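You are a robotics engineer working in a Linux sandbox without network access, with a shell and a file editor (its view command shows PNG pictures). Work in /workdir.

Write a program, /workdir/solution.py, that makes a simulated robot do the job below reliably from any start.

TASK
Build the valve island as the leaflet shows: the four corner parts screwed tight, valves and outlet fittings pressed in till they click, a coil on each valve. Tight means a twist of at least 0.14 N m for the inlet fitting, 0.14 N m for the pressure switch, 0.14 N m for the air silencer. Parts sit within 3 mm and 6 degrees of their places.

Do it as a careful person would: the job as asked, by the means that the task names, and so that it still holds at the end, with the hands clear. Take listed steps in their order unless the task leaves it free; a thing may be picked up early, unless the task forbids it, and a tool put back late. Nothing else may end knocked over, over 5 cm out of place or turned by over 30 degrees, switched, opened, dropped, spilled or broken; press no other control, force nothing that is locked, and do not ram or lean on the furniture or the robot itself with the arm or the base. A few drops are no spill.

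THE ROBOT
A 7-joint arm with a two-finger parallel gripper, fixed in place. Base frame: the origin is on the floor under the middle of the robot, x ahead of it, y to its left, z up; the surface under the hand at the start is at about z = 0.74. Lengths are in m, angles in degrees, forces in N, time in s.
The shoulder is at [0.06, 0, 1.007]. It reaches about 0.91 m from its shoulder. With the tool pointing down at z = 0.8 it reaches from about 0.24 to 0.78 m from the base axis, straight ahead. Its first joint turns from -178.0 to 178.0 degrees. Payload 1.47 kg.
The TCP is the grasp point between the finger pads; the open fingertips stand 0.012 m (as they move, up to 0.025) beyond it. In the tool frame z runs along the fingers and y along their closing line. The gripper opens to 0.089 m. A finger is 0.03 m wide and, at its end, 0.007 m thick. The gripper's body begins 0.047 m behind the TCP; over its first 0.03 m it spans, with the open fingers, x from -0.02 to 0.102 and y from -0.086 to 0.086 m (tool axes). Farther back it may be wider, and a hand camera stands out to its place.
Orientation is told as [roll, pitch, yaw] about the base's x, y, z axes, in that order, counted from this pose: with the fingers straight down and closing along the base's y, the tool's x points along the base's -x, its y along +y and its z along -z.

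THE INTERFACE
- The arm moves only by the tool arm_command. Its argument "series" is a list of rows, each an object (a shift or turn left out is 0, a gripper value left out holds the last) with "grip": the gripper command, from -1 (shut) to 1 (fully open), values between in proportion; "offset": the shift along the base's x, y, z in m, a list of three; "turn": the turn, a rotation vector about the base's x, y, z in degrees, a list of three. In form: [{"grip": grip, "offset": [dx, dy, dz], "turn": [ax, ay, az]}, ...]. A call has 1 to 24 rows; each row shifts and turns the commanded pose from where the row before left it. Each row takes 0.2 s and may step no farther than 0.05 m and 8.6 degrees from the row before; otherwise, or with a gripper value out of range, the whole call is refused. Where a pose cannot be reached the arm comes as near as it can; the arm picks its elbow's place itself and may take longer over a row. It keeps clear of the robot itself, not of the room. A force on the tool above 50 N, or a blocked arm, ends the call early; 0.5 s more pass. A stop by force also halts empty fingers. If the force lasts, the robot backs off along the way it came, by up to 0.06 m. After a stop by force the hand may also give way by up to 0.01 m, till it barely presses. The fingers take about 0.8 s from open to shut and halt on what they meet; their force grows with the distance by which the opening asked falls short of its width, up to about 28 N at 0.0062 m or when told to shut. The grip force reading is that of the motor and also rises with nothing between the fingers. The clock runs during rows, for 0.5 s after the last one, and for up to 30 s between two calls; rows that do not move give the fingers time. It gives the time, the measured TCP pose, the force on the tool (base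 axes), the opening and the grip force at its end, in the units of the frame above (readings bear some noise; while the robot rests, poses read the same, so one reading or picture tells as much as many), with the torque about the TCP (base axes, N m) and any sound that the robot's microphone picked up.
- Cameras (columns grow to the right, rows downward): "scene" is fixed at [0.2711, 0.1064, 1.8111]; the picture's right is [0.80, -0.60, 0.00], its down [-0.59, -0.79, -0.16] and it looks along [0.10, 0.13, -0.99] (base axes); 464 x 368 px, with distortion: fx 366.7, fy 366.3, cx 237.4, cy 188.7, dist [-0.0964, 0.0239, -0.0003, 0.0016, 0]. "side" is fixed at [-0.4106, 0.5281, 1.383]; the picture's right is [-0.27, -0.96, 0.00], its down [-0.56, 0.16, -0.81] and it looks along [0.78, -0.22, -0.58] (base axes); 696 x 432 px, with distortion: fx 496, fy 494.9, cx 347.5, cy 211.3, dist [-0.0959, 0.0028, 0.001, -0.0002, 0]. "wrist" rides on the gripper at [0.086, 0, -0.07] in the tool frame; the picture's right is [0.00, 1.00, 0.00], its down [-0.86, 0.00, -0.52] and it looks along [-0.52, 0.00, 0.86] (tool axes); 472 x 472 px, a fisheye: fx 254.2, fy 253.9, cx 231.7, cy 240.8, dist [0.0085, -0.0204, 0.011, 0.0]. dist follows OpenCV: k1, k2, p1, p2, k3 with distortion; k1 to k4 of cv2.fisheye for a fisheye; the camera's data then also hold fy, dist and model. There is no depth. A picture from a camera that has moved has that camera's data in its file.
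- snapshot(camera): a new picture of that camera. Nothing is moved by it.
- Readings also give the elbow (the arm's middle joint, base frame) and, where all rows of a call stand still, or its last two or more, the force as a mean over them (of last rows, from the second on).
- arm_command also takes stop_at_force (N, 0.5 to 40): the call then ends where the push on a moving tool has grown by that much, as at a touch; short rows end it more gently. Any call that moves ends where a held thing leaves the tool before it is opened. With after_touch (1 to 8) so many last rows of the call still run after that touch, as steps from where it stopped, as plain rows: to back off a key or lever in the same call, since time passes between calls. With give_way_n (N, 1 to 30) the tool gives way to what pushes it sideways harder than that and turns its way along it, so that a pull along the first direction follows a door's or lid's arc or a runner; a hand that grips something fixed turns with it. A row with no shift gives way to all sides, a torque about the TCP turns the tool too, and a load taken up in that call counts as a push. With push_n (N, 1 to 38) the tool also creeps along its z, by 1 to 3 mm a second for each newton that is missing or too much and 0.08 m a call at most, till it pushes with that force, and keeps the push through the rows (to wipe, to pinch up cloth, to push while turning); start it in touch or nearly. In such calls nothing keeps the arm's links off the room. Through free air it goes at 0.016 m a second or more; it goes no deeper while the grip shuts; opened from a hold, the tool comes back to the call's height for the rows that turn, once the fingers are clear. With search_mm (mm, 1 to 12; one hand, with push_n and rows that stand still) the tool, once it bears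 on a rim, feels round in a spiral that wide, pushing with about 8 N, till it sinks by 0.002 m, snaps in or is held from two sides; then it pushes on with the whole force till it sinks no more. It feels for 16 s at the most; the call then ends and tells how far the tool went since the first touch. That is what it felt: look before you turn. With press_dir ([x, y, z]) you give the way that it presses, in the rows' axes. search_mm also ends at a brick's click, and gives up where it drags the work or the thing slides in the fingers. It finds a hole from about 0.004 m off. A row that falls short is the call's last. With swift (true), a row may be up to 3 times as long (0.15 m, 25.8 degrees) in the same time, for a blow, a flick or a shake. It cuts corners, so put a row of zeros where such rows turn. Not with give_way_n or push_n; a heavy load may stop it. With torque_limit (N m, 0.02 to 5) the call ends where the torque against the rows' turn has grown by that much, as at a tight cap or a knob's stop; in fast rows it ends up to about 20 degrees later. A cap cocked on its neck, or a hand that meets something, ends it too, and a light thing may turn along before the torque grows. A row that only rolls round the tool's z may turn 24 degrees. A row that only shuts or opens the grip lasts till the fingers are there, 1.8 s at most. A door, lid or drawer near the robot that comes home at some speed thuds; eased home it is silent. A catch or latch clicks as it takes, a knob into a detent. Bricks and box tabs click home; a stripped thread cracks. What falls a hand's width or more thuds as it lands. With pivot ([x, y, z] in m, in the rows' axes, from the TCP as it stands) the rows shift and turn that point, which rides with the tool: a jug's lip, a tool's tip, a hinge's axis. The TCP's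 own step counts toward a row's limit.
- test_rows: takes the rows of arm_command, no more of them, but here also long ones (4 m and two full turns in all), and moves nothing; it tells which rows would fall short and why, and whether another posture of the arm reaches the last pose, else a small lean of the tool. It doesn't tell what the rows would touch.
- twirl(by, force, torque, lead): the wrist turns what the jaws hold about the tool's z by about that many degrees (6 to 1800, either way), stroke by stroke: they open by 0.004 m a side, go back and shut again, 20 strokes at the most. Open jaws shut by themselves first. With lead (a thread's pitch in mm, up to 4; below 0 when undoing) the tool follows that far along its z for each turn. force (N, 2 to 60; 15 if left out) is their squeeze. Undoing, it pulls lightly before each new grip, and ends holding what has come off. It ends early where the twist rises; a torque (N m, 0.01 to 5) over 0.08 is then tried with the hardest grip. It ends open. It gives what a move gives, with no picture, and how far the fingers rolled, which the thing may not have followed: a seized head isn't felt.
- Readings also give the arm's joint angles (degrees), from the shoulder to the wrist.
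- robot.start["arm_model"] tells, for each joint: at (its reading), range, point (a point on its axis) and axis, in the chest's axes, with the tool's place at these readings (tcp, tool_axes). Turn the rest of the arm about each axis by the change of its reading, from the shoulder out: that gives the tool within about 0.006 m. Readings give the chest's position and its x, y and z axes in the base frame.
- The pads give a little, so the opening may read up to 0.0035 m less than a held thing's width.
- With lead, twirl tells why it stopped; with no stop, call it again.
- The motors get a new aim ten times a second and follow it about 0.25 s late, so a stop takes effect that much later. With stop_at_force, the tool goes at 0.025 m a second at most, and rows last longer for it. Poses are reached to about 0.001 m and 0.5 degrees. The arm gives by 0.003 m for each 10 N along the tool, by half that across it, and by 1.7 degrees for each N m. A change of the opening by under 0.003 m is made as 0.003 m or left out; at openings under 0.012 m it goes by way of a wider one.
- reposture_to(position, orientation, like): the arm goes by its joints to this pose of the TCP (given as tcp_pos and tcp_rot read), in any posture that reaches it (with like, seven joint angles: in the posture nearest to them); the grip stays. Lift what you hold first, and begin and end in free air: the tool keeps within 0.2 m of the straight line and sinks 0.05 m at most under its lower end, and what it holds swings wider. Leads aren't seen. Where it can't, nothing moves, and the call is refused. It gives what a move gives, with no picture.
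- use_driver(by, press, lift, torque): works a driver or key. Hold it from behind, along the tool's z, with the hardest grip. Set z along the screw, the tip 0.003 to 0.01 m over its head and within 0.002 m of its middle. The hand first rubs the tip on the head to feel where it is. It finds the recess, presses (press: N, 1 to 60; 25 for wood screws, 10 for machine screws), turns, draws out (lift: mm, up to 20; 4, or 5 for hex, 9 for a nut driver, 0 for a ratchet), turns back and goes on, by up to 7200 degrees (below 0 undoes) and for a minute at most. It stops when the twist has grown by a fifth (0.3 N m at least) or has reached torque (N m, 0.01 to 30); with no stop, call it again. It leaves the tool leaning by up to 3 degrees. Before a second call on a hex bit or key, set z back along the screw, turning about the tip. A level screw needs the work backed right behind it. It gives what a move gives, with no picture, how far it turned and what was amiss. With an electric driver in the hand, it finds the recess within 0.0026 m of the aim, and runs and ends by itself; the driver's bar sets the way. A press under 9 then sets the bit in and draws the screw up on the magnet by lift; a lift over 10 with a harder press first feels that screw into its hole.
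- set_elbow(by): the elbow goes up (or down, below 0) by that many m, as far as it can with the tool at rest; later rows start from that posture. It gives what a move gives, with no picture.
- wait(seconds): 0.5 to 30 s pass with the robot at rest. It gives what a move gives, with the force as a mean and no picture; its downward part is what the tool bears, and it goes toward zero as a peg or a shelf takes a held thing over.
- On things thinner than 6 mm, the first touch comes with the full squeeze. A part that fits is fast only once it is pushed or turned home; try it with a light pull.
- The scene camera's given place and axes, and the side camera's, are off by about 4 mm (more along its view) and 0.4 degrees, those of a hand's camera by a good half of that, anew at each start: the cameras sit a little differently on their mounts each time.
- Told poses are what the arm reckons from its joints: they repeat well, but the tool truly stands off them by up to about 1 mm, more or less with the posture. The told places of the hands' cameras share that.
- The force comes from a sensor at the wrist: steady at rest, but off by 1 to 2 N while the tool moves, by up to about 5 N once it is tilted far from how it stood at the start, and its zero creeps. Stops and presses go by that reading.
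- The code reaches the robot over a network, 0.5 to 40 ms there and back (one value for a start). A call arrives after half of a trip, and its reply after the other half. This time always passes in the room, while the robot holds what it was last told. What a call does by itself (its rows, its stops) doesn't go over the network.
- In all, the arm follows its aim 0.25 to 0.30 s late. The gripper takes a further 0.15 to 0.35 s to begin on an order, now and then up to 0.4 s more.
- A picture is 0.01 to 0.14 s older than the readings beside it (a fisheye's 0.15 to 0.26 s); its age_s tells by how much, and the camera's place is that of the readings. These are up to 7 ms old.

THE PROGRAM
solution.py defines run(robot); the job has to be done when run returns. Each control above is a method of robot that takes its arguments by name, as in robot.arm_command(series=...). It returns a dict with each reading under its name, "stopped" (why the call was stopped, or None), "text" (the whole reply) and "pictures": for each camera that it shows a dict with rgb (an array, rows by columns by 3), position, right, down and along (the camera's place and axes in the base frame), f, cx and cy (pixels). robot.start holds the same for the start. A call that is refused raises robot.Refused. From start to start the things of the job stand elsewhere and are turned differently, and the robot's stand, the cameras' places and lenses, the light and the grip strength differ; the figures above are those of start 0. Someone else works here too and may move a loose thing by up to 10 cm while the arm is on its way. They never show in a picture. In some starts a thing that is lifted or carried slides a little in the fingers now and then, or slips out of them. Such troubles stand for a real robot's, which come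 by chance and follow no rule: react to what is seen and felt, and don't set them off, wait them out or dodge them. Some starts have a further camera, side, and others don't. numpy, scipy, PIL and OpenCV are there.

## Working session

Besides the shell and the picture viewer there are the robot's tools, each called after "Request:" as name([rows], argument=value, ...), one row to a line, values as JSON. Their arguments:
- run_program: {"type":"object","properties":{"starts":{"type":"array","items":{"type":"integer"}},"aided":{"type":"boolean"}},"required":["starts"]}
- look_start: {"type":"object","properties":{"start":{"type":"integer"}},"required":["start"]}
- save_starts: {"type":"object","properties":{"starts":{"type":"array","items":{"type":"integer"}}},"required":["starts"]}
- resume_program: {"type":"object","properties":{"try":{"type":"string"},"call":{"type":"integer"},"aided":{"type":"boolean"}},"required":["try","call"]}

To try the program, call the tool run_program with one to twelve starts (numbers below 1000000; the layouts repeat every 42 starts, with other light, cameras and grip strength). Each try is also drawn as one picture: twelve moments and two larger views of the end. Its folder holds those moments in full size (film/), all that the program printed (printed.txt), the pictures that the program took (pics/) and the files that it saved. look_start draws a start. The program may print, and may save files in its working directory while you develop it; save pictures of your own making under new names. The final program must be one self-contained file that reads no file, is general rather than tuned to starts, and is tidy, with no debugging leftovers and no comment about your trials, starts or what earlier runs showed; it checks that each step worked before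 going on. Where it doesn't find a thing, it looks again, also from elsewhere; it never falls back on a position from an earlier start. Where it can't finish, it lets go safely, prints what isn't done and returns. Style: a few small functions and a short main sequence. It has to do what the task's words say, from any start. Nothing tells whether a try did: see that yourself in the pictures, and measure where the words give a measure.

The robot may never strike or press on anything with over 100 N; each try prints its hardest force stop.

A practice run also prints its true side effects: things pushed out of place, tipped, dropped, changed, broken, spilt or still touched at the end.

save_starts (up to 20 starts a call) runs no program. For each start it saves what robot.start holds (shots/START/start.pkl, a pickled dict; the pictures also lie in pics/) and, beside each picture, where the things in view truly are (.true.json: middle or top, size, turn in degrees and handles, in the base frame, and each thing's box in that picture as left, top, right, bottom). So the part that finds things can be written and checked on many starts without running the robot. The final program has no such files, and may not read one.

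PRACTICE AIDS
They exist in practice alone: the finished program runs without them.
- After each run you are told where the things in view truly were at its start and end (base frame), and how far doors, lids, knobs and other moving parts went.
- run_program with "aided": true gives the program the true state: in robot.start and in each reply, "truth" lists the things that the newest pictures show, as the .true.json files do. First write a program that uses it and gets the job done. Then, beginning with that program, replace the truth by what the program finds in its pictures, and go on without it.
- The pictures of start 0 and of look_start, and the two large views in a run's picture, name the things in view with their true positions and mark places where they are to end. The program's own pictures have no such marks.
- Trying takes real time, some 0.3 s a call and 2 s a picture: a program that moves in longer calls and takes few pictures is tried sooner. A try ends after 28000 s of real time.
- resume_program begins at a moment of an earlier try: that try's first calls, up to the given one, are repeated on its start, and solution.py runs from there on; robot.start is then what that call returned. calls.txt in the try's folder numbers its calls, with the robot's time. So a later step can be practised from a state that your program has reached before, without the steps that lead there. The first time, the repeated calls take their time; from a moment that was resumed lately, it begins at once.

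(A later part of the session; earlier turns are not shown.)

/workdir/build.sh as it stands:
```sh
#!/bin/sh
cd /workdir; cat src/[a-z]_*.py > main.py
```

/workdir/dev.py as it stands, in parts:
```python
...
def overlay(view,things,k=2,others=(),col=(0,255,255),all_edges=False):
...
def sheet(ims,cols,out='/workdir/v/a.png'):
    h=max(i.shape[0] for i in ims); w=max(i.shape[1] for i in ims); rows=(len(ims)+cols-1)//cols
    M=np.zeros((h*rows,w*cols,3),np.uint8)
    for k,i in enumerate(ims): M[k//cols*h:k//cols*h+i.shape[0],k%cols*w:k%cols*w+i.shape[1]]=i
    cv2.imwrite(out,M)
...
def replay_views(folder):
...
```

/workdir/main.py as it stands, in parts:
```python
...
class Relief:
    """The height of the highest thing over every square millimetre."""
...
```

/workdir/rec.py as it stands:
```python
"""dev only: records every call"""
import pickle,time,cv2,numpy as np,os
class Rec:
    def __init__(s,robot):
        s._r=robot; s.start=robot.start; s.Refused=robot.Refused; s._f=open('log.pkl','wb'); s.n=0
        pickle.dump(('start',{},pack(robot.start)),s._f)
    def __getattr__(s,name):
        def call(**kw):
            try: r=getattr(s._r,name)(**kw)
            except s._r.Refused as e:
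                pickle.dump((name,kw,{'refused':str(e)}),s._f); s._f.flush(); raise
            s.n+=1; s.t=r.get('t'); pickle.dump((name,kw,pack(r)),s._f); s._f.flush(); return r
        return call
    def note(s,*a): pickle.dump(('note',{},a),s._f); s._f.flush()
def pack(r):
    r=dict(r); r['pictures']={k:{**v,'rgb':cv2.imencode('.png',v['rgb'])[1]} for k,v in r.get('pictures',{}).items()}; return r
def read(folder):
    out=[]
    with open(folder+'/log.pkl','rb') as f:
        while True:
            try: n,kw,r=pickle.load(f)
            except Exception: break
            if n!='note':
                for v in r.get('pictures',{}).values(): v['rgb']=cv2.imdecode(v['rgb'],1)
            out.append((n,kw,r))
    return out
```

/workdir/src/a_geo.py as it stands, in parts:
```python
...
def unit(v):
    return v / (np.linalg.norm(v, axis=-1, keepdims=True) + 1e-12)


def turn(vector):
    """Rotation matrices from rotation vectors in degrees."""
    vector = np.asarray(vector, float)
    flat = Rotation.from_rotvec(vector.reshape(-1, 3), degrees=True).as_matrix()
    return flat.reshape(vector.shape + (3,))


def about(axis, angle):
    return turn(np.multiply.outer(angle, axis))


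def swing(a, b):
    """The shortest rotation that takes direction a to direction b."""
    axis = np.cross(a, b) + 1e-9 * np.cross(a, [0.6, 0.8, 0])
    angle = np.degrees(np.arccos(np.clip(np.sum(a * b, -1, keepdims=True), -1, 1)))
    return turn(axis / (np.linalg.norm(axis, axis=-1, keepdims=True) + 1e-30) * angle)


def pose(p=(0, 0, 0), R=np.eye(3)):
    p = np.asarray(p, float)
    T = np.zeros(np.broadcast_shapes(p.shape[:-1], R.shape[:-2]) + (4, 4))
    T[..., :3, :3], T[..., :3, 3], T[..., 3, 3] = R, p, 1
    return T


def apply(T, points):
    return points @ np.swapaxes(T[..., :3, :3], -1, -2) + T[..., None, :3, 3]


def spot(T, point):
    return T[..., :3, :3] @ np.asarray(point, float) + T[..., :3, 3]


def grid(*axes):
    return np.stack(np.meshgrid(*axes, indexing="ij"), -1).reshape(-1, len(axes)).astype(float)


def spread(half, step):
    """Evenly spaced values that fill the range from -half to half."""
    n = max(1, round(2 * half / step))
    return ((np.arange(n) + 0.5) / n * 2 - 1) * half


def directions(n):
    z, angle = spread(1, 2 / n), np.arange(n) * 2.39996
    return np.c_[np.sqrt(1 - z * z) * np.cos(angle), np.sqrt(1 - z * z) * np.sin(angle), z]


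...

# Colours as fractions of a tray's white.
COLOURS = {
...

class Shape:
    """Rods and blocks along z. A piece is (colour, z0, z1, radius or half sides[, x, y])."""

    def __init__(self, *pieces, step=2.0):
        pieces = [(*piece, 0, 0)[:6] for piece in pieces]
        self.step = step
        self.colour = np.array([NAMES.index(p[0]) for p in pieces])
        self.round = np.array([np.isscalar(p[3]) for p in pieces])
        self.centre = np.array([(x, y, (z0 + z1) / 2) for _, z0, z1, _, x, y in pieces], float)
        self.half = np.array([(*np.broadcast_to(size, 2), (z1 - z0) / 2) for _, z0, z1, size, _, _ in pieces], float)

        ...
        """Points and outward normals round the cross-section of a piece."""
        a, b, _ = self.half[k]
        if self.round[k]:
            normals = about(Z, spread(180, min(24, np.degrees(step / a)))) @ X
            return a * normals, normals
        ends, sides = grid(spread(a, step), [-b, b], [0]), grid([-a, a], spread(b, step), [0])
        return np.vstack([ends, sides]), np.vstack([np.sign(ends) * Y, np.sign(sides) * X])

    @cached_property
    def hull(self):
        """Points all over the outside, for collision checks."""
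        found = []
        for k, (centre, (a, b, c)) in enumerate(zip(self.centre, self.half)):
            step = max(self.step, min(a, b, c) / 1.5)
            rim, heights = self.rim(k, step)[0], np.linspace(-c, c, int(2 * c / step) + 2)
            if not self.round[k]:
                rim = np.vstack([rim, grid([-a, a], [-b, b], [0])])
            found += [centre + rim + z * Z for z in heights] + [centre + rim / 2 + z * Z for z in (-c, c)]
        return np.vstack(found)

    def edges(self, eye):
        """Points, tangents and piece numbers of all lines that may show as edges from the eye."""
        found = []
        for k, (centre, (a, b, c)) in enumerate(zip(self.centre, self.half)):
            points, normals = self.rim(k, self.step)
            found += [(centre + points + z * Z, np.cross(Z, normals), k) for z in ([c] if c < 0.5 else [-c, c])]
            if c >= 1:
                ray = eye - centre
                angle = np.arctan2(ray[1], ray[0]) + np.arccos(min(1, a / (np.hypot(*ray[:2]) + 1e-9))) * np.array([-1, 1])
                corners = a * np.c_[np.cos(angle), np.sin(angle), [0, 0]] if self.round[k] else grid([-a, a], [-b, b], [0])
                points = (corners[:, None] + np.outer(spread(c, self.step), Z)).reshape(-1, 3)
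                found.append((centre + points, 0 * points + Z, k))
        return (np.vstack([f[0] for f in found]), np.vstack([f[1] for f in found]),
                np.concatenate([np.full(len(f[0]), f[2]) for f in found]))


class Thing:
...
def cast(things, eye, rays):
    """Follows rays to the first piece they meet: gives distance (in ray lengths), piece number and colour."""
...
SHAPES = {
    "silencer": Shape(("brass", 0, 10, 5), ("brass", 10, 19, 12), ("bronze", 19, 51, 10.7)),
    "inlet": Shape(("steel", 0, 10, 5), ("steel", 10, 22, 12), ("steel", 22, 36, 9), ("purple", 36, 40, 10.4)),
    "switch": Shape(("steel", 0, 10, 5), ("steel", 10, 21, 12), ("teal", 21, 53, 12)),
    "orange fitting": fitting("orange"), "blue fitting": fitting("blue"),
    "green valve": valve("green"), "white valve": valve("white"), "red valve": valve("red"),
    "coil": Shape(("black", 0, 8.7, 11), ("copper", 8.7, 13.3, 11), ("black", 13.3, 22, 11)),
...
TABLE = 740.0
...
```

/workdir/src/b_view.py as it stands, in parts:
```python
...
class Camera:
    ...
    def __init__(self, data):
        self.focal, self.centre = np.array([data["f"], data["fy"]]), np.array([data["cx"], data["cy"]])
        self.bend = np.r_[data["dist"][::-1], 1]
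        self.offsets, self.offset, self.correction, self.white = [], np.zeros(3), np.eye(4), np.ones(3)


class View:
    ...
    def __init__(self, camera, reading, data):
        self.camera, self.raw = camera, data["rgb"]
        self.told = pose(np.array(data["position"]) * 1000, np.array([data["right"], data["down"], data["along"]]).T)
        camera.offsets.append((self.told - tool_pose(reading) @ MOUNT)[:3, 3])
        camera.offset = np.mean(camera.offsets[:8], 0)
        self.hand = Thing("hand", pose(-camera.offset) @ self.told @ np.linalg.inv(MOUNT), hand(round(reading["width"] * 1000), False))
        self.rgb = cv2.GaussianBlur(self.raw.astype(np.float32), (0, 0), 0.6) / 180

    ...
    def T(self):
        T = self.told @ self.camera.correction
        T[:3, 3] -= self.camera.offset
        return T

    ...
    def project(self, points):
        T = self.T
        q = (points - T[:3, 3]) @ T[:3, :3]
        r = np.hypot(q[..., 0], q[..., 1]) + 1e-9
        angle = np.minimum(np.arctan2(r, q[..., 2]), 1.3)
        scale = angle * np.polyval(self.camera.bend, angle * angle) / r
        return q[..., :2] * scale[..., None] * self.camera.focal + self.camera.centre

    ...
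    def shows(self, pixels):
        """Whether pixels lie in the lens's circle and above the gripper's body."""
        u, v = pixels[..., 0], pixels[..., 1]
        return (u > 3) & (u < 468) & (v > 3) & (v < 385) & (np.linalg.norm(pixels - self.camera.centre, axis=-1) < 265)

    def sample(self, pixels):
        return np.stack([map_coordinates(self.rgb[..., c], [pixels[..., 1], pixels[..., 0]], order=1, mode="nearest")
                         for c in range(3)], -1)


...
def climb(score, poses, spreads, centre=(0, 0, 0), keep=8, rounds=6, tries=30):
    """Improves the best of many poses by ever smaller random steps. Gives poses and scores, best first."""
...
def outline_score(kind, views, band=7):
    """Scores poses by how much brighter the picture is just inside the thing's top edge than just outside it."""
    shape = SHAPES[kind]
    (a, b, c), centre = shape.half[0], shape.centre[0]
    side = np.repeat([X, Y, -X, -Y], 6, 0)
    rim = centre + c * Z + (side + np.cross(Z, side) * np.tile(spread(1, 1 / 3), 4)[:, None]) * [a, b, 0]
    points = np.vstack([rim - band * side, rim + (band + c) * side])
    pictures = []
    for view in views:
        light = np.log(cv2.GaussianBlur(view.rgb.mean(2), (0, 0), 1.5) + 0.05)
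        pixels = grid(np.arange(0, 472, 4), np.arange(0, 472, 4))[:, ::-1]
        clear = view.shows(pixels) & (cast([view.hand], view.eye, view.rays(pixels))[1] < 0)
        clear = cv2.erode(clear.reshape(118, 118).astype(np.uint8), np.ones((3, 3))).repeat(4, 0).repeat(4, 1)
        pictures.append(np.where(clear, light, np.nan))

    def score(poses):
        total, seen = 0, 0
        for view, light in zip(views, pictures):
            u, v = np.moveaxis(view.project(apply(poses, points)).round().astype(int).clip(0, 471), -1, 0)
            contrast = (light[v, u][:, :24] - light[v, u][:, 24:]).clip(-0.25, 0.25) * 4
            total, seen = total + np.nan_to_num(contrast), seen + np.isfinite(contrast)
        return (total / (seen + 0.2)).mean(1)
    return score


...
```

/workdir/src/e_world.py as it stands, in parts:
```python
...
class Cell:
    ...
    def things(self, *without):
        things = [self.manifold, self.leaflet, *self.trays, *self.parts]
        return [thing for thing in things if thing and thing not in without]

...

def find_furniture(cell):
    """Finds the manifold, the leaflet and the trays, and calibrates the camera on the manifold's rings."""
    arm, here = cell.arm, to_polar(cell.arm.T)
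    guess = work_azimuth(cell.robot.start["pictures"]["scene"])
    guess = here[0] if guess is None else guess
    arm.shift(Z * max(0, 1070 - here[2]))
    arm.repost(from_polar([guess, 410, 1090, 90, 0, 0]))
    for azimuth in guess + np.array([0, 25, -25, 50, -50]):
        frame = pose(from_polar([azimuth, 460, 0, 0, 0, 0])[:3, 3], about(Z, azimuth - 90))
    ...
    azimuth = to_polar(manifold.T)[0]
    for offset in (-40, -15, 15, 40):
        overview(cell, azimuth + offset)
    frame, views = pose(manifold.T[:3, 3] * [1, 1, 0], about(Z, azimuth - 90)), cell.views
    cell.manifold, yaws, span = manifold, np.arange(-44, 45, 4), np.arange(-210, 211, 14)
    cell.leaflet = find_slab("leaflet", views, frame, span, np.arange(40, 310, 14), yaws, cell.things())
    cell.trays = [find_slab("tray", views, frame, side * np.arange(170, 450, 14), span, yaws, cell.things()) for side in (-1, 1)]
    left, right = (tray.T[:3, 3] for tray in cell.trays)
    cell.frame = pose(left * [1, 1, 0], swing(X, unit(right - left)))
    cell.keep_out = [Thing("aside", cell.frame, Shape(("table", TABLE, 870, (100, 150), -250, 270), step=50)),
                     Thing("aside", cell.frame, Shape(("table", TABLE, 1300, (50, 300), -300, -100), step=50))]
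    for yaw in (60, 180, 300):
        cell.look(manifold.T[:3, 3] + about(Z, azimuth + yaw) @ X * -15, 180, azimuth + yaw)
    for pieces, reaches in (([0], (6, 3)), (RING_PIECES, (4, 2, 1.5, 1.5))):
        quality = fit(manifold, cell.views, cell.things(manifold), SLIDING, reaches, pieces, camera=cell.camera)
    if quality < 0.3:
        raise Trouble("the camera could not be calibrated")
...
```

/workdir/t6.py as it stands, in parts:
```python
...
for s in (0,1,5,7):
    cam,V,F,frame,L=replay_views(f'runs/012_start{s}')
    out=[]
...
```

```bash
cd /workdir && python3 - <<'E'
import re
p='src/b_view.py'; s=open(p).read()
s=s.replace("[], np.zeros(3), np.eye(4), np.ones(3)","[], np.zeros(3), np.eye(4), np.full(3, 180.0)")
s=s.replace("(0, 0), 0.6) / 180","(0, 0), 0.6)")
s=s.replace("""                         for c in range(3)], -1)
""","""                         for c in range(3)], -1) / self.camera.white
""")
s=s.replace("(0, 0), 1.5) + 0.05)","(0, 0), 1.5) + 9)")
open(p,'w').write(s)
p='src/a_geo.py'; s=open(p).read()
s=s.replace('''    def edges(self, eye):''','''    @cached_property
    def skin(self):
        """For each of the SIGHTS: evenly spread points that show from there, their colours and the area of each."""
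        middle, thing = (self.hull.min(0) + self.hull.max(0)) / 2, Thing("", np.eye(4), self)
        radius, n = np.linalg.norm(self.hull - middle, axis=1).max(), np.arange(1500)
        disc = radius * np.sqrt(n / len(n))[:, None] * np.c_[np.cos(2.39996 * n), np.sin(2.39996 * n), 0 * n]
        points, colours, areas = [], [], []
        for sight in SIGHTS:
            eye = middle + 250 * sight
            rays = middle + disc @ swing(Z, sight).T - eye
            depth, piece, colour = cast([thing], eye, rays)
            hits = np.flatnonzero(piece >= 0)
            chosen = hits[np.argsort(colour[hits], kind="stable")][np.linspace(0, len(hits) - 1, 120).astype(int)]
            points.append(eye + rays[chosen] * depth[chosen, None])
            colours.append(colour[chosen])
            areas.append(np.pi * radius ** 2 * len(hits) / len(n) / len(chosen))
        return np.array(points), np.array(colours), np.array(areas)

    def edges(self, eye):''')
s=s.replace('''

class Shape:''','''SIGHTS = directions(300)


class Shape:''')
open(p,'w').write(s)
E
cat > src/c_find.py <<'E'


# ---------------------------------------------------------------- finding the parts

PIXELS = grid(np.arange(472), np.arange(472))[:, ::-1].reshape(472, 472, 2)
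SUNK = 9
KEY_COLOURS = {"silencer": ["bronze", "brass"], "inlet": ["purple"], "switch": ["teal"], "orange fitting": ["orange"],
               "blue fitting": ["blue"], "green valve": ["green"], "red valve": ["red"], "white valve": ["black", "yellow"],
               "coil": ["black"]}


def likeness(rgb, colour):
    """How well colours suit the given colour numbers, as a logarithmic likelihood."""
    wanted = np.log(PALETTE + 0.05)
    tint = wanted - wanted.mean(1, keepdims=True)
    spreads = np.c_[SHADING[:, 0], SHADING[:, 1] + 0.25 * np.linalg.norm(tint, axis=1), SHADING[:, 1]]
    error = np.log(rgb + 0.05) - wanted[colour]
    shade, strength = error.mean(-1), np.sum(error * unit(tint)[colour], -1)
    squares = np.stack([shade ** 2, strength ** 2, np.sum(error ** 2, -1) - 3 * shade ** 2 - strength ** 2], -1)
    return np.maximum(-0.5 * np.sum(squares / spreads[colour] ** 2, -1) - np.log(spreads.prod(1))[colour], -1)


class Backdrop:
    """What a view would show of the known things alone: their distance and colour at each pixel."""

    def __init__(self, view, things):
        self.view, self.rays = view, view.rays(PIXELS)
        self.depth = np.where(view.shows(PIXELS), (TABLE - view.eye[2]) / np.minimum(self.rays[..., 2], -0.01), 0)
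        self.colour = np.zeros((472, 472), int)
        for thing in (view.hand, *things):
            self.add(thing)

    def add(self, thing):
        pixels = self.view.project(apply(thing.T, thing.shape.hull))
        (u0, v0), (u1, v1) = np.clip([pixels.min(0) - 2, pixels.max(0) + 3], 0, 472).astype(int)
        for v in range(v0, v1, 48):
            for u in range(u0, u1, 48):
                tile = np.s_[v:min(v + 48, v1), u:min(u + 48, u1)]
                depth, _, colour = (a.reshape(self.depth[tile].shape) for a in cast([thing], self.view.eye, self.rays[tile].reshape(-1, 3)))
                nearer = depth < self.depth[tile]
                self.depth[tile][nearer] = 0 if thing.kind in ("hand", "leaflet", "aside") else depth[nearer]
                self.colour[tile][nearer] = colour[nearer]

    def gain(self, colour, v, u):
        """From -1 to 1: how much better the colour numbers explain the pixels than the known things do."""
        rgb = self.view.rgb[v, u] / self.view.camera.white
        return np.tanh((likeness(rgb, colour) - likeness(rgb, self.colour[v, u])) / 2)

    def sights(self, poses, shape):
        toward = np.einsum("ni,nij->nj", self.view.eye - spot(poses, shape.centre.mean(0)), poses[:, :3, :3])
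        return (toward @ SIGHTS.T).argmax(1)

    def evidence(self, poses, shape):
        """For each pose of a shape: the area that speaks for it less the area against it, and all the area that shows."""
        local, colour, area = (table[self.sights(poses, shape)] for table in shape.skin)
        points = apply(poses, local)
        u, v = np.moveaxis(self.view.project(points).round().astype(int).clip(0, 471), -1, 0)
        shown = np.linalg.norm(points - self.view.eye, axis=-1) < self.depth[v, u] + 1
        telling = shown & (colour != self.colour[v, u]) & (colour != NAMES.index("steel"))
        return np.array([np.sum(self.gain(colour, v, u) * shown, 1), telling.sum(1)]) * area

    def blobs(self, colour):
        """Rays to unexplained spots of a colour that are about as large as a part."""
        mask = (self.gain(NAMES.index(colour), slice(None), slice(None)) > 0.5) & (self.depth > 0) & (self.depth < 450)
        mask = cv2.morphologyEx(mask.astype(np.uint8), cv2.MORPH_OPEN, np.ones((2, 2)))
        _, labels, stats, centres = cv2.connectedComponentsWithStats(mask)
        areas = np.bincount(labels.ravel(), (self.depth.ravel() / self.view.camera.focal[0]) ** 2)
        least = 12 if colour == "yellow" else 45
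        return self.view.rays(centres[1:][(areas[1:] > least) & (areas[1:] < 4000)])


def rests(kind):
    """The turns in which a part may rest on a flat top."""
    yaws = about(Z, np.arange(0, 360, 15))
    if "valve" in kind:
        return (yaws[:, None] @ turn([[0, 0, 0], [90, 0, 0], [-90, 0, 0], [0, 90, 0], [0, -90, 0]])).reshape(-1, 3, 3)
    return np.vstack([yaws @ about(Y, 90), about(Y, [0, 180])])


def guesses(kind, colour, backdrop, ray):
    """Resting poses that would show a part's colour along a ray."""
    shape, turns = SHAPES[kind], rests(kind)
    points, colours, _ = (table[(-ray @ turns @ SIGHTS.T).argmax(1)] for table in shape.skin)
    share = (colours == NAMES.index(colour))[..., None] + 1e-6
    anchor = (turns @ (np.sum(points * share, 1) / share.sum(1))[..., None])[..., 0]
    foot = (turns[:, 2] @ shape.hull.T).min(1)
    eye, levels = backdrop.view.eye, TABLE + np.array([[0], [16 - SUNK], [16], [27 - SUNK], [27]])
    places = eye + ray * ((levels - foot + anchor[:, 2] - eye[2]) / ray[2])[..., None] - anchor
    return pose(places, turns).reshape(-1, 4, 4)


def hovering(poses, shape, ground):
    """How far poses are from resting on the ground; upright parts may also sit in a hole."""
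    gap = ground.gap(apply(poses, shape.hull[::5]))
    in_hole = (poses[:, 2, 2] > 0.98) & (poses[:, 2, 3] > TABLE + 4) & (gap < -SUNK / 2)
    return np.abs(gap + SUNK * in_hole)


def settle(kind, poses, backdrops, ground):
    """The pose near the given ones that explains the pictures best. Gives its score, its quality and the part."""
    shape = SHAPES[kind]
    centre = shape.centre.mean(0)

    def evidence(poses):
        return sum(backdrop.evidence(poses, shape) for backdrop in backdrops)

    def score(poses):
        return evidence(poses)[0] - 20 * len(backdrops) * np.clip(hovering(poses, shape, ground) - 1, 0, None)

    poses = poses[np.argsort(hovering(poses, shape, ground), kind="stable")]
    poses = poses[:max(8, np.sum(hovering(poses, shape, ground) < 2))]
    poses, scores = climb(score, poses, (3, 3, 0, 0, 0, 8), centre, keep=6, rounds=5, tries=20)
    if scores[0] > 0:
        leaning, gains = climb(score, poses[:3], (3, 3, 3, 12, 12, 12), centre, rounds=7, tries=40)
        if gains[0] > 1.1 * scores[0] + 10 * len(backdrops):
            poses, scores = leaning, gains
    return scores[0], scores[0] / (evidence(poses[:1])[1, 0] + 50), Thing(kind, poses[0])


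def showing(backdrops, point, most=4):
    """The backdrops that give the best sight of a point."""
    found = []
    for backdrop in backdrops:
        u, v = backdrop.view.project(point).round().astype(int).clip(0, 471)
        distance = np.linalg.norm(point - backdrop.view.eye)
        if backdrop.depth[v, u] > distance - 15:
            found.append((distance, backdrop))
    return [backdrop for _, backdrop in sorted(found, key=lambda pair: pair[0])[:most]]


def find_parts(wanted, views, known, ground):
    """Finds as many of the wanted kinds (a list with repeats) as the views show beside the known things."""
    backdrops, wanted, found, candidates = [Backdrop(view, known) for view in views], list(wanted), [], []
    for kind in set(wanted):
        tried = []
        for backdrop in backdrops:
            for colour in KEY_COLOURS[kind]:
                for ray in backdrop.blobs(colour):
                    eye = backdrop.view.eye
                    point = eye + ray * (TABLE + 25 - eye[2]) / ray[2]
                    if all(np.linalg.norm(np.cross(middle - eye, ray)) > 8 for middle in tried):
                        near = showing(backdrops, point) or [backdrop]
                        score, quality, part = settle(kind, guesses(kind, colour, backdrop, ray), near, ground)
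                        tried += [spot(part.T, part.shape.centre[-1]), point] if quality > 0.3 else []
                        candidates.append((score / len(near), quality, part, near))
    for _, quality, part, near in sorted(candidates, key=lambda c: -c[0] * max(c[1], 0)):
        if part.kind in wanted and quality > 0.3:
            gain, area = sum(backdrop.evidence(part.T[None], part.shape) for backdrop in near)[:, 0]
            if gain > 0.3 * (area + 50) and gain > 0.5 * _ * len(near):
                part.quality = quality
                found.append(part)
                wanted.remove(part.kind)
                for backdrop in backdrops:
                    backdrop.add(part)
    return found
E
python3 - <<'E'
p='/workdir/src/a_geo.py'; s=open(p).read()
a=s.index("# Colours as fractions"); b=s.index("SIGHTS = ")
s=s[:a]+'''# Colours as fractions of a tray's white, then how widely their brightness and their hue vary.
COLOURS = {
    "table": (0.6, 0.63, 0.63, 0.3, 0.05), "white": (0.9, 0.9, 0.9, 0.25, 0.05), "plate": (0.85, 0.85, 0.88, 0.4, 0.05),
    "steel": (0.7, 0.68, 0.66, 0.5, 0.07), "black": (0.2, 0.2, 0.2, 0.3, 0.08), "orange": (0.95, 0.42, 0.17, 0.3, 0.1),
    "blue": (0.16, 0.3, 0.68, 0.3, 0.1), "green": (0.2, 0.48, 0.22, 0.3, 0.1), "red": (0.72, 0.2, 0.2, 0.3, 0.1),
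    "teal": (0.2, 0.56, 0.6, 0.3, 0.1), "purple": (0.45, 0.22, 0.64, 0.3, 0.1), "yellow": (1.0, 0.8, 0.25, 0.3, 0.1),
    "brass": (0.62, 0.44, 0.14, 0.4, 0.1), "bronze": (0.66, 0.5, 0.36, 0.4, 0.08), "copper": (0.6, 0.35, 0.18, 0.3, 0.1),
    "hand": (0.1, 0.1, 0.1, 0.3, 0.1),
}
NAMES = list(COLOURS)
PALETTE, SHADING = np.hsplit(np.array(list(COLOURS.values())), [3])
'''+s[b:]
open(p,'w').write(s)
p='/workdir/src/e_world.py'; s=open(p).read()
s=s.replace('''    cell.frame = pose(left''','''    cell.camera.white = tray_white(cell.trays, views)
    cell.frame = pose(left''')
s=s.replace('''def find_furniture''','''def tray_white(trays, views):
    points = np.vstack([apply(tray.T, grid(spread(110, 20), spread(120, 20), [0])) for tray in trays])
    pixels = [view.project(points) for view in views]
    return np.median(np.vstack([view.sample(p[view.shows(p)]) * view.camera.white for view, p in zip(views, pixels)]), 0)


def find_furniture''')
open(p,'w').write(s)
E
cat >> dev.py <<'E'
ALL=['silencer']*2+['inlet','switch']+['orange fitting']*4+['green valve']*2+['white valve','red valve']+['coil']*4+['blue fitting']*4
def keepout(frame): return [Thing("aside", frame, Shape(("table", TABLE, 870, (100, 150), -250, 270), step=50)),Thing("aside", frame, Shape(("table", TABLE, 1300, (50, 300), -300, -100), step=50))]
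def tilt_of(T): return np.degrees(np.arccos(np.clip(T[2,2],-1,1)))
def crop(view,things,p,half=45,size=200):
    u,v=view.project(p); h=int(half*254/np.linalg.norm(p-view.eye)); k=max(1,round(size/(2*h)))
    i=overlay(view,things,k); i=cv2.copyMakeBorder(i,h*k,h*k,h*k,h*k,0); u,v=int(np.clip(u,0,471)),int(np.clip(v,0,471))
    return cv2.resize(i[v*k:(v+2*h)*k,u*k:(u+2*h)*k],(size,size),interpolation=cv2.INTER_AREA)
E
cat > t1.py <<'E'
from dev import *
s=sys.argv[1]
cam,V,F,frame,L=replay_views(f'runs/012_start{s}')
cam.white=tray_white(F[2:],V[:5]); print(cam.white)
t0=time.time()
ground=Relief([F[0]]+F[2:],-2)
P=find_parts(ALL,V[8:13],F+keepout(frame),ground)
print(time.time()-t0)
for p in P: print(p.kind,p.T[:3,3].round(0),round(tilt_of(p.T)),round(p.quality,2))
pickle.dump([(p.kind,p.T) for p in P],open(f'v/parts{s}.pkl','wb'))
sheet([overlay(v,P,2)[:700] for v in (V[8],V[12],V[10],V[11])],2)
E
./build.sh; python3 t1.py 1
```

```text
[174.88146973 177.9858551  155.7959137 ]
74.80962538719177
red valve [442. 159. 751.] 90 0.83
inlet [434. 270. 795.] 174 4.03
green valve [505. 409. 747.] 0 0.85
green valve [412. 158. 751.] 90 0.61
silencer [ 665. -327.  752.] 90 0.87
switch [ 674. -261.  752.] 90 0.92
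orange fitting [357. 251. 785.] 180 1.84
orange fitting [ 500. -335.  763.] 90 1.16
silencer [ 518. -326.  747.] 0 0.69
coil [355. 253. 756.] 0 0.78
orange fitting [433. 359. 785.] 180 1.66
coil [431. 362. 756.] 0 0.68
coil [325. 413. 777.] 176 0.63
orange fitting [ 414. -205.  747.] 0 0.88
coil [110. 223. 762.] 180 0.51
white valve [ 652. -174.  775.] 105 0.53
blue fitting [ 353. -205.  747.] 0 0.63
blue fitting [ 355. -264.  747.] 0 0.63
blue fitting [ 303. -399.  747.] 90 0.63
blue fitting [ 296. -318.  747.] 90 0.5
```

```bash
cd /workdir && cat > t2.py <<'E'
from dev import *
ims=[]
for s in (0,1,5,7):
    cam,V,F,frame,L=replay_views(f'runs/012_start{s}')
    cam.white=tray_white(F[2:],V[:5]); print(cam.white)
    for v in V[13::2][:6]:
        ims.append(np.clip(v.raw/cam.white*200,0,255).astype(np.uint8)[10:260,90:380,::-1])
sheet(ims,6)
E
python3 t2.py
```

```text
[198.68795776 194.72039795 174.69967651]
[174.88146973 177.9858551  155.7959137 ]
[165.09625244 159.40016937 133.31138611]
[193.74312592 166.55416107 134.47022247]
```

View /workdir/v/a.png

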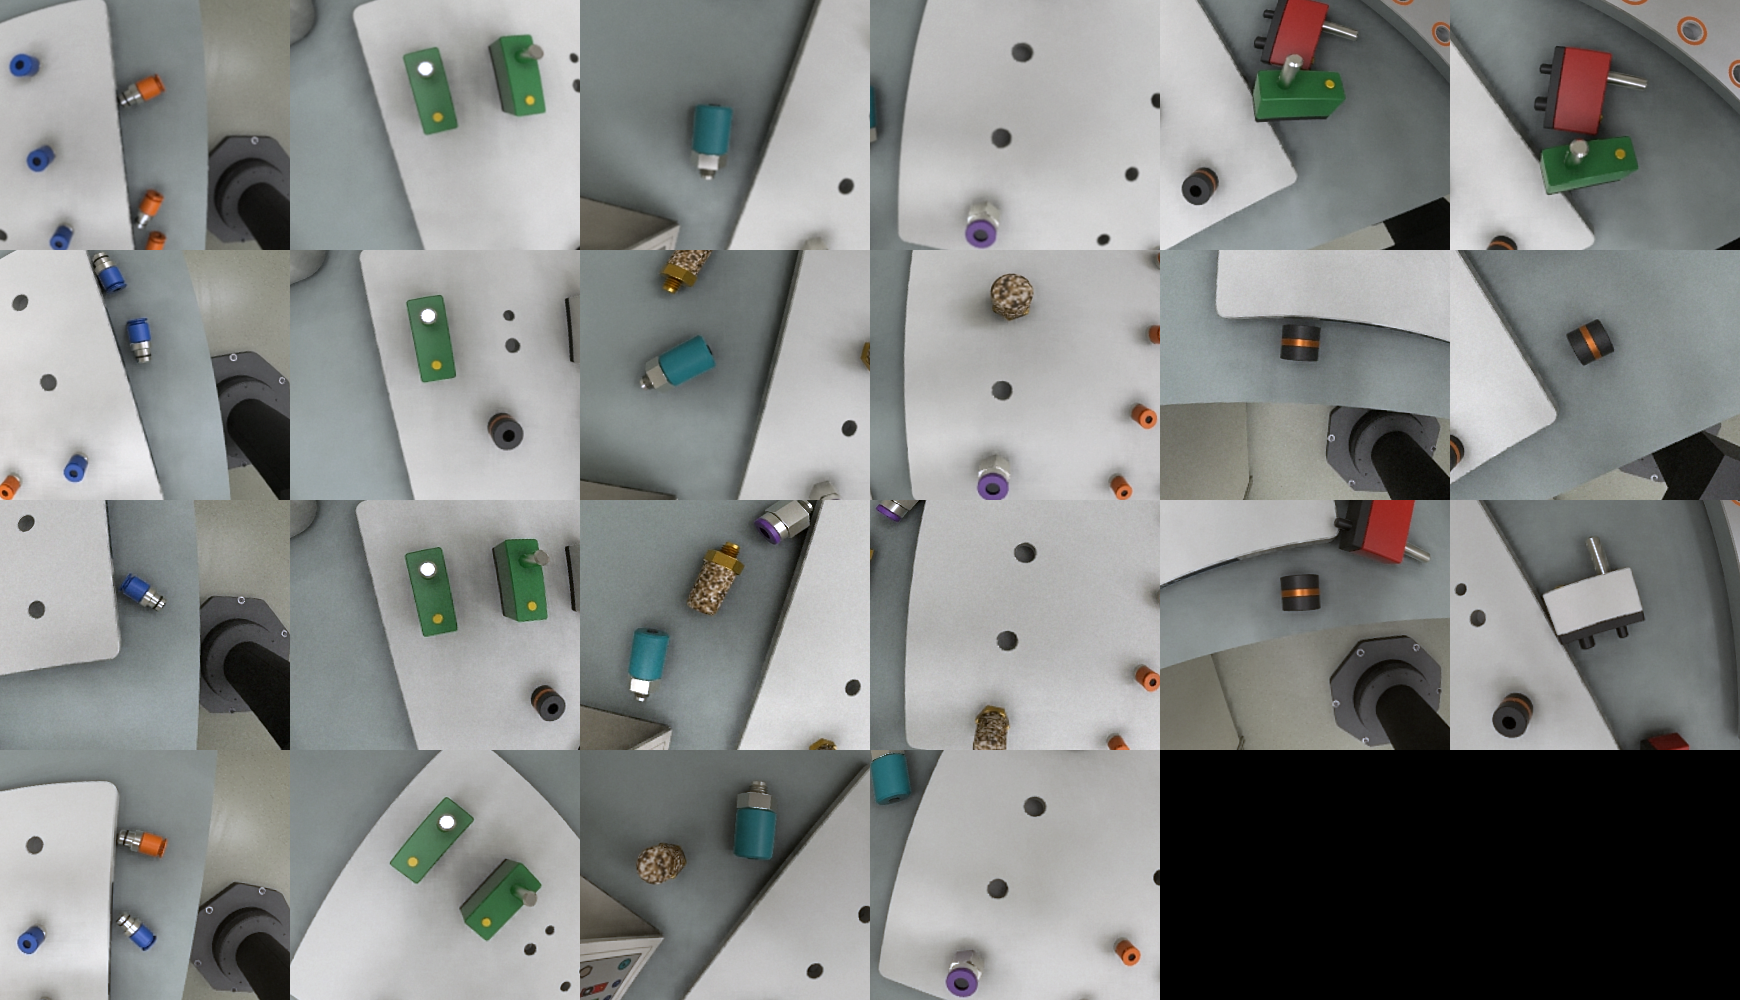

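```bash
cd /workdir && cat > t2.py <<'E'
from dev import *
i=cv2.GaussianBlur(cv2.imread('v/a.png')[...,::-1].astype(np.float32),(0,0),.6)/200
P={'blue':[(18,60),(45,162),(138,333),(112,276),(135,588),(143,937),(35,945),(80,462)],
'orange':[(152,86),(152,203),(153,845),(1150,412),(1153,674),(1130,946),(1126,483)],
'green':[(432,95),(523,85),(503,65),(430,345),(1290,90),(1290,107),(1600,165),(430,595),(510,580),(430,843),(500,895),(528,590)],
'red':[(1295,30),(1580,90),(1385,530),(1600,100),(1405,520)],
'teal':[(710,125),(722,125),(690,358),(648,655),(660,655),(755,835),(743,835),(890,775)],
'purple':[(990,240),(972,238),(1003,490),(983,488),(770,535),(952,985),(972,987)],
'yellow':[(437,117),(530,100),(436,365),(437,619),(532,606),(412,861),(486,922),(1620,154)],
'brass':[(727,560),(680,275),(672,270),(735,565),(990,709),(722,556)],
'bronze':[(715,590),(708,600),(1010,295),(660,862),(990,735),(690,260)],
'copper':[(1300,342),(1290,342),(1310,343),(1591,341),(1300,592),(1288,592),(1208,180),(1515,703)],
'black':[(1300,333),(1300,353),(1582,345),(1600,336),(1300,582),(1300,603),(1553,90),(1600,629),(1586,642),(515,440),(1192,192),(1500,722),(1300,118),(498,70)],
'table':[(150,30),(650,100),(750,30),(1400,120),(1650,200),(170,420),(650,420),(1250,370),(1650,420),(160,520),(620,570),(1650,680),(170,770),(650,790),(330,120),(1360,60),(810,110)],
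'white':[(70,120),(500,200),(1000,90),(1200,120),(1592,595),(1500,650),(80,300),(1000,600),(500,800)],
'steel':[(128,97),(137,94),(709,165),(1340,33),(1630,81),(1292,68),(143,351),(658,377),(640,687),(795,517),(785,522),(155,602),(1597,550),(128,838),(755,800),(127,922),(982,210),(995,465),(965,958),(534,52)]}
for k,L in P.items():
    r=3 if k=='bronze' else 1
    c=np.array([i[y-r:y+r+1,x-r:x+r+1].reshape(-1,3) for x,y in L]).reshape(-1,3); l=np.log(c+.05); m=l.mean(0); d=l-m; sh=d.mean(1); t=d-sh[:,None]; h=unit(m-m.mean()); st=t@h
    print(k,(np.exp(m)-.05).round(2),'shade',sh.std().round(2),'sat',np.linalg.norm(m-m.mean()).round(2),st.std().round(3),'hue',np.sqrt(((t**2).sum(1)-st**2).mean()).round(3))
E
python3 t2.py
```

```text
blue [0.29 0.42 0.73] shade 0.22 sat 0.59 0.074 hue 0.022
orange [0.9  0.5  0.28] shade 0.23 sat 0.75 0.176 hue 0.039
green [0.29 0.5  0.32] shade 0.19 sat 0.36 0.11 hue 0.021
red [0.75 0.27 0.25] shade 0.09 sat 0.78 0.139 hue 0.023
teal [0.21 0.5  0.53] shade 0.19 sat 0.62 0.076 hue 0.012
purple [0.49 0.37 0.63] shade 0.24 sat 0.34 0.027 hue 0.008
yellow [0.93 0.79 0.25] shade 0.17 sat 0.91 0.127 hue 0.009
brass [0.57 0.44 0.14] shade 0.15 sat 0.88 0.109 hue 0.021
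bronze [0.59 0.5  0.39] shade 0.29 sat 0.27 0.105 hue 0.014
copper [0.56 0.36 0.19] shade 0.5 sat 0.66 0.326 hue 0.023
black [0.27 0.27 0.27] shade 0.42 sat 0.01 0.049 hue 0.03
table [0.62 0.66 0.65] shade 0.16 sat 0.04 0.012 hue 0.007
white [0.93 0.93 0.93] shade 0.06 sat 0.0 0.003 hue 0.003
steel [0.75 0.74 0.71] shade 0.29 sat 0.03 0.039 hue 0.016
```

```bash
cd /workdir && python3 - <<'E'
p='/workdir/src/a_geo.py'; s=open(p).read()
a=s.index("# Colours as fractions"); b=s.index("NAMES = ")
s=s[:a]+'''# Colours as fractions of a tray's white, then how widely their brightness and their hue vary.
COLOURS = {
    "table": (0.58, 0.62, 0.62, 0.22, 0.025), "white": (0.88, 0.88, 0.88, 0.2, 0.025), "plate": (0.8, 0.8, 0.82, 0.4, 0.03),
    "steel": (0.68, 0.67, 0.64, 0.55, 0.045), "black": (0.22, 0.22, 0.22, 0.4, 0.06), "orange": (0.9, 0.48, 0.25, 0.25, 0.07),
    "blue": (0.26, 0.39, 0.7, 0.3, 0.07), "green": (0.27, 0.5, 0.3, 0.3, 0.06), "red": (0.72, 0.26, 0.24, 0.3, 0.06),
    "teal": (0.21, 0.5, 0.53, 0.3, 0.06), "purple": (0.48, 0.35, 0.63, 0.3, 0.05), "yellow": (0.93, 0.79, 0.28, 0.2, 0.08),
    "brass": (0.55, 0.42, 0.15, 0.35, 0.07), "bronze": (0.59, 0.49, 0.38, 0.35, 0.04), "copper": (0.56, 0.35, 0.19, 0.4, 0.07),
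    "hand": (0.1, 0.1, 0.1, 0.4, 0.08),
}
'''+s[b:]
open(p,'w').write(s)
p='/workdir/src/c_find.py'; s=open(p).read()
a=s.index("def likeness"); b=s.index("class Backdrop")
s=s[:a]+'''def likeness(rgb):
    """From 0 to 1: how well each pixel suits each of the COLOURS, compared with the one that it suits best."""
    light, scores = np.log(rgb + 0.05).astype(np.float32), []
    for wanted, (shade, hue) in zip(np.log(PALETTE + 0.05), SHADING):
        tint = wanted - wanted.mean() + [1e-6, 0, -1e-6]
        axes = np.array([np.full(3, 1 / 3), unit(tint), unit(np.cross(tint, [1, 1, 1]))])
        axes /= np.array([[shade], [hue + 0.22 * np.linalg.norm(tint)], [hue]])
        error = light @ axes.T.astype(np.float32) - (axes @ wanted).astype(np.float32)
        scores.append(np.log(abs(np.linalg.det(axes))) - 0.5 * np.einsum("...k,...k", error, error))
    return np.exp(scores - np.maximum(np.max(scores, 0), -3)).astype(np.float16)


'''+s[b:]
s=s.replace("""        self.view, self.rays = view, view.rays(PIXELS)
""","""        self.view, self.rays, self.likeness = view, view.rays(PIXELS), likeness(view.rgb / view.camera.white)
""")
s=s.replace("""        rgb = self.view.rgb[v, u] / self.view.camera.white
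        return np.tanh((likeness(rgb, colour) - likeness(rgb, self.colour[v, u])) / 2)
""","""        return self.likeness[colour, v, u].astype(np.float32) - self.likeness[self.colour[v, u], v, u]
""")
s=s.replace("self.gain(NAMES.index(colour), slice(None), slice(None))","self.gain(NAMES.index(colour), PIXELS[..., 1], PIXELS[..., 0])")
s=s.replace(' & (colour != NAMES.index("steel"))','')
open(p,'w').write(s)
E
./build.sh; cat > t2.py <<'E'
from dev import *
ims=[]
for s,ks in ((1,(8,12,13)),(5,(8,11,21)),(7,(9,12,15))):
    cam,V,F,frame,L=replay_views(f'runs/012_start{s}')
    cam.white=tray_white(F[2:],V[:5])
    for k in ks:
        t0=time.time(); m=likeness(V[k].rgb/cam.white); 
        pal=PALETTE.copy(); pal[2]=(.8,.8,1); pal[3]=(1,0,1); pal[13]=(.5,.3,0); pal[14]=(1,.6,.6);pal[15]=0
        o=pal[m.argmax(0)]; o[m.max(0)<.3]=(0,1,0)
        ims.append((o*255).astype(np.uint8)[:390,:,::-1])
print(time.time()-t0)
sheet(ims,3)
E
python3 t2.py
```

```text
0.40004444122314453
```

View /workdir/v/a.png

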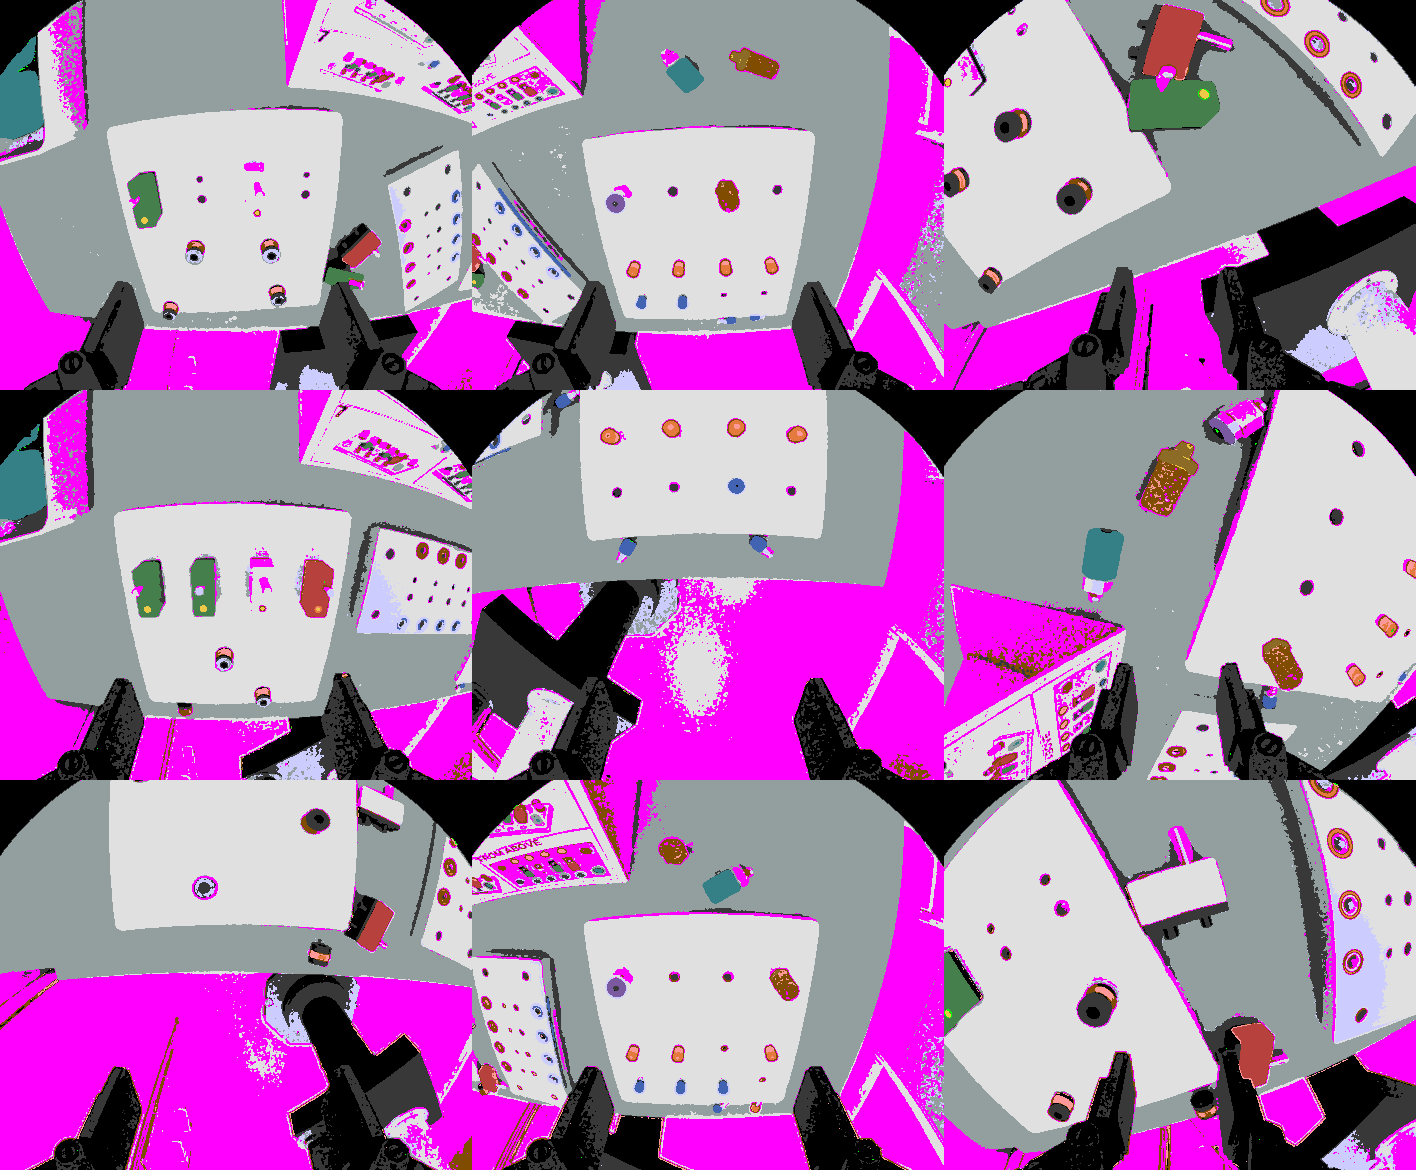

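```bash
cd /workdir && python3 - <<'E'
p='/workdir/src/a_geo.py'; s=open(p).read()
s=s.replace('"black": (0.22, 0.22, 0.22, 0.4, 0.06)','"black": (0.25, 0.25, 0.25, 0.4, 0.05)').replace('"plate": (0.8, 0.8, 0.82, 0.4, 0.03)','"plate": (0.85, 0.85, 0.88, 0.25, 0.03)').replace('"hand": (0.1, 0.1, 0.1, 0.4, 0.08)','"hand": (0.08, 0.08, 0.08, 0.4, 0.1)')
open(p,'w').write(s)
p='/workdir/src/c_find.py'; s=open(p).read()
s=s.replace("""    return np.exp(scores - np.maximum(np.max(scores, 0), -3)).astype(np.float16)
""","""    scores = np.array(scores, np.float32)
    scores[NAMES.index("plate")] = scores[:4].max(0)
    return np.exp(np.maximum(scores - np.maximum(scores.max(0), -3), -9))
""").replace("scores.append(np.log(abs(np.linalg.det(axes))) -","scores.append(float(np.log(abs(np.linalg.det(axes)))) -").replace(".astype(np.float32) - self.likeness"," - self.likeness")
open(p,'w').write(s)
E
./build.sh; python3 -m cProfile -s tottime t1.py 1 | head -42
```

```text
[174.88146973 177.9858551  155.7959137 ]
         703396 function calls (686564 primitive calls) in 5.916 seconds

   Ordered by: internal time

   ncalls  tottime  percall  cumtime  percall filename:lineno(function)
        5    1.495    0.299    1.809    0.362 main.py:447(likeness)
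     6228    0.815    0.000    0.815    0.000 {method 'reduce' of 'numpy.ufunc' objects}
      585    0.708    0.001    1.638    0.003 main.py:155(cast)
       28    0.251    0.009    0.251    0.009 {imdecode}
       80    0.171    0.002    0.171    0.002 {built-in method numpy._core._multiarray_umath.c_einsum}
       82    0.151    0.002    0.151    0.002 numeric.py:324(full)
        5    0.147    0.029    0.251    0.050 main.py:272(rays)
    91/88    0.133    0.001    0.141    0.002 {built-in method _imp.create_dynamic}
       25    0.133    0.005    0.133    0.005 {GaussianBlur}
      506    0.102    0.000    0.102    0.000 {built-in method marshal.loads}
        1    0.093    0.093    0.093    0.093 {erode}
      844    0.083    0.000    0.083    0.000 {built-in method numpy.array}
     3185    0.061    0.000    0.206    0.000 _linalg.py:2623(norm)
     1004    0.049    0.000    0.049    0.000 {method 'read' of '_io.BufferedReader' objects}
     1920    0.046    0.000    0.159    0.000 main.py:16(unit)
    91/71    0.046    0.001    0.153    0.002 {built-in method _imp.exec_dynamic}
       41    0.040    0.001    0.040    0.001 {built-in method builtins.compile}
       35    0.037    0.001    1.275    0.036 main.py:471(add)
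       10    0.036    0.004    0.074    0.007 main.py:278(shows)
      501    0.031    0.000    0.031    0.000 {method 'astype' of 'numpy.ndarray' objects}
        5    0.030    0.006    3.440    0.688 main.py:464(__init__)
      585    0.029    0.000    0.029    0.000 {method 'argmin' of 'numpy.ndarray' objects}
     1005    0.026    0.000    0.026    0.000 {built-in method _io.open_code}
     2750    0.023    0.000    0.023    0.000 {built-in method posix.stat}
  718/680    0.019    0.000    0.062    0.000 {built-in method builtins.__build_class__}
73302/71988    0.017    0.000    0.018    0.000 {built-in method builtins.len}
       56    0.017    0.000    0.017    0.000 {built-in method _pickle.load}
       45    0.016    0.000    0.019    0.000 _polynomial_impl.py:711(polyval)
  695/111    0.016    0.000    0.041    0.000 _parser.py:511(_parse)
      625    0.016    0.000    0.019    0.000 main.py:45(apply)
    42575    0.015    0.000    0.016    0.000 {built-in method builtins.isinstance}
     1153    0.015    0.000    0.069    0.000 <frozen importlib._bootstrap_external>:1621(find_spec)
        3    0.014    0.005    0.496    0.165 main.py:617(patch)
      241    0.014    0.000    0.014    0.000 {built-in method builtins.eval}
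      694    0.014    0.000    0.071    0.000 _methods.py:117(_mean)
     2419    0.014    0.000    0.014    0.000 {method 'reshape' of 'numpy.ndarray' objects}
```

```bash
cd /workdir && python3 t1.py 1 2>&1 | tail -24
```

```text
[174.88146973 177.9858551  155.7959137 ]
Traceback (most recent call last):
  File "/workdir/t1.py", line 7, in <module>
    P=find_parts(ALL,V[8:13],F+keepout(frame),ground)
  File "/workdir/main.py", line 575, in find_parts
    for ray in backdrop.blobs(colour):
               ~~~~~~~~~~~~~~^^^^^^^^
  File "/workdir/main.py", line 501, in blobs
    mask = (self.gain(NAMES.index(colour), PIXELS[..., 1], PIXELS[..., 0]) > 0.5) & (self.depth > 0) & (self.depth < 450)
            ~~~~~~~~~^^^^^^^^^^^^^^^^^^^^^^^^^^^^^^^^^^^^^^^^^^^^^^^^^^^^^
  File "/workdir/main.py", line 484, in gain
    return self.likeness[colour, v, u] - self.likeness[self.colour[v, u], v, u]
           ~~~~~~~~~~~~~^^^^^^^^^^^^^^
IndexError: arrays used as indices must be of integer (or boolean) type
```

```bash
cd /workdir && sed -i 's/^PIXELS = .*/PIXELS = np.dstack(np.meshgrid(np.arange(472), np.arange(472)))/' src/c_find.py && ./build.sh && python3 -m cProfile -s tottime t1.py 1 | head -40
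```

```text
[174.88146973 177.9858551  155.7959137 ]
31.98343539237976
red valve [442. 160. 751.] 90 0.77
green valve [508. 410. 747.] 0 0.82
silencer [ 665. -327.  752.] 90 0.87
switch [ 674. -262.  752.] 90 0.81
green valve [414. 150. 758.] 90 0.54
white valve [173.  60. 767.] 110 0.52
silencer [ 518. -325.  747.] 0 0.69
coil [354. 253. 756.] 0 0.73
coil [174.  90. 754.] 95 0.69
coil [432. 363. 756.] 0 0.69
coil [180. 142. 742.] 13 0.66
inlet [ 515. -205.  747.] 0 0.59
blue fitting [ 355. -265.  747.] 0 0.69
blue fitting [ 354. -206.  747.] 0 0.67
orange fitting [ 414. -205.  747.] 0 0.66
blue fitting [ 303. -399.  747.] 90 0.69
orange fitting [ 416. -265.  747.] 0 0.66
orange fitting [ 416. -385.  747.] 0 0.62
orange fitting [ 415. -325.  747.] 0 0.6
blue fitting [ 298. -318.  747.] 90 0.5
         2811182 function calls (2794279 primitive calls) in 33.764 seconds

   Ordered by: internal time

   ncalls  tottime  percall  cumtime  percall filename:lineno(function)
    71868    5.176    0.000    5.176    0.000 {method 'reduce' of 'numpy.ufunc' objects}
     5669    4.828    0.001    5.692    0.001 main.py:264(project)
    10351    3.010    0.000    3.078    0.000 main.py:45(apply)
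     3446    2.966    0.001    7.214    0.002 main.py:155(cast)
     4629    2.121    0.000   16.245    0.004 main.py:490(evidence)
     4684    1.899    0.000    1.899    0.000 main.py:482(gain)
        5    1.288    0.258    1.599    0.320 main.py:447(likeness)
    13887    0.694    0.000    2.009    0.000 main.py:486(sights)
     5729    0.635    0.000    0.819    0.000 _polynomial_impl.py:711(polyval)
    27758    0.583    0.000    2.403    0.000 _linalg.py:2623(norm)
    17596    0.496    0.000    0.588    0.000 _methods.py:98(_clip)
        9    0.417    0.046    7.206    0.801 main.py:116(skin)
     2056    0.405    0.000    1.111    0.001 main.py:628(at)
```

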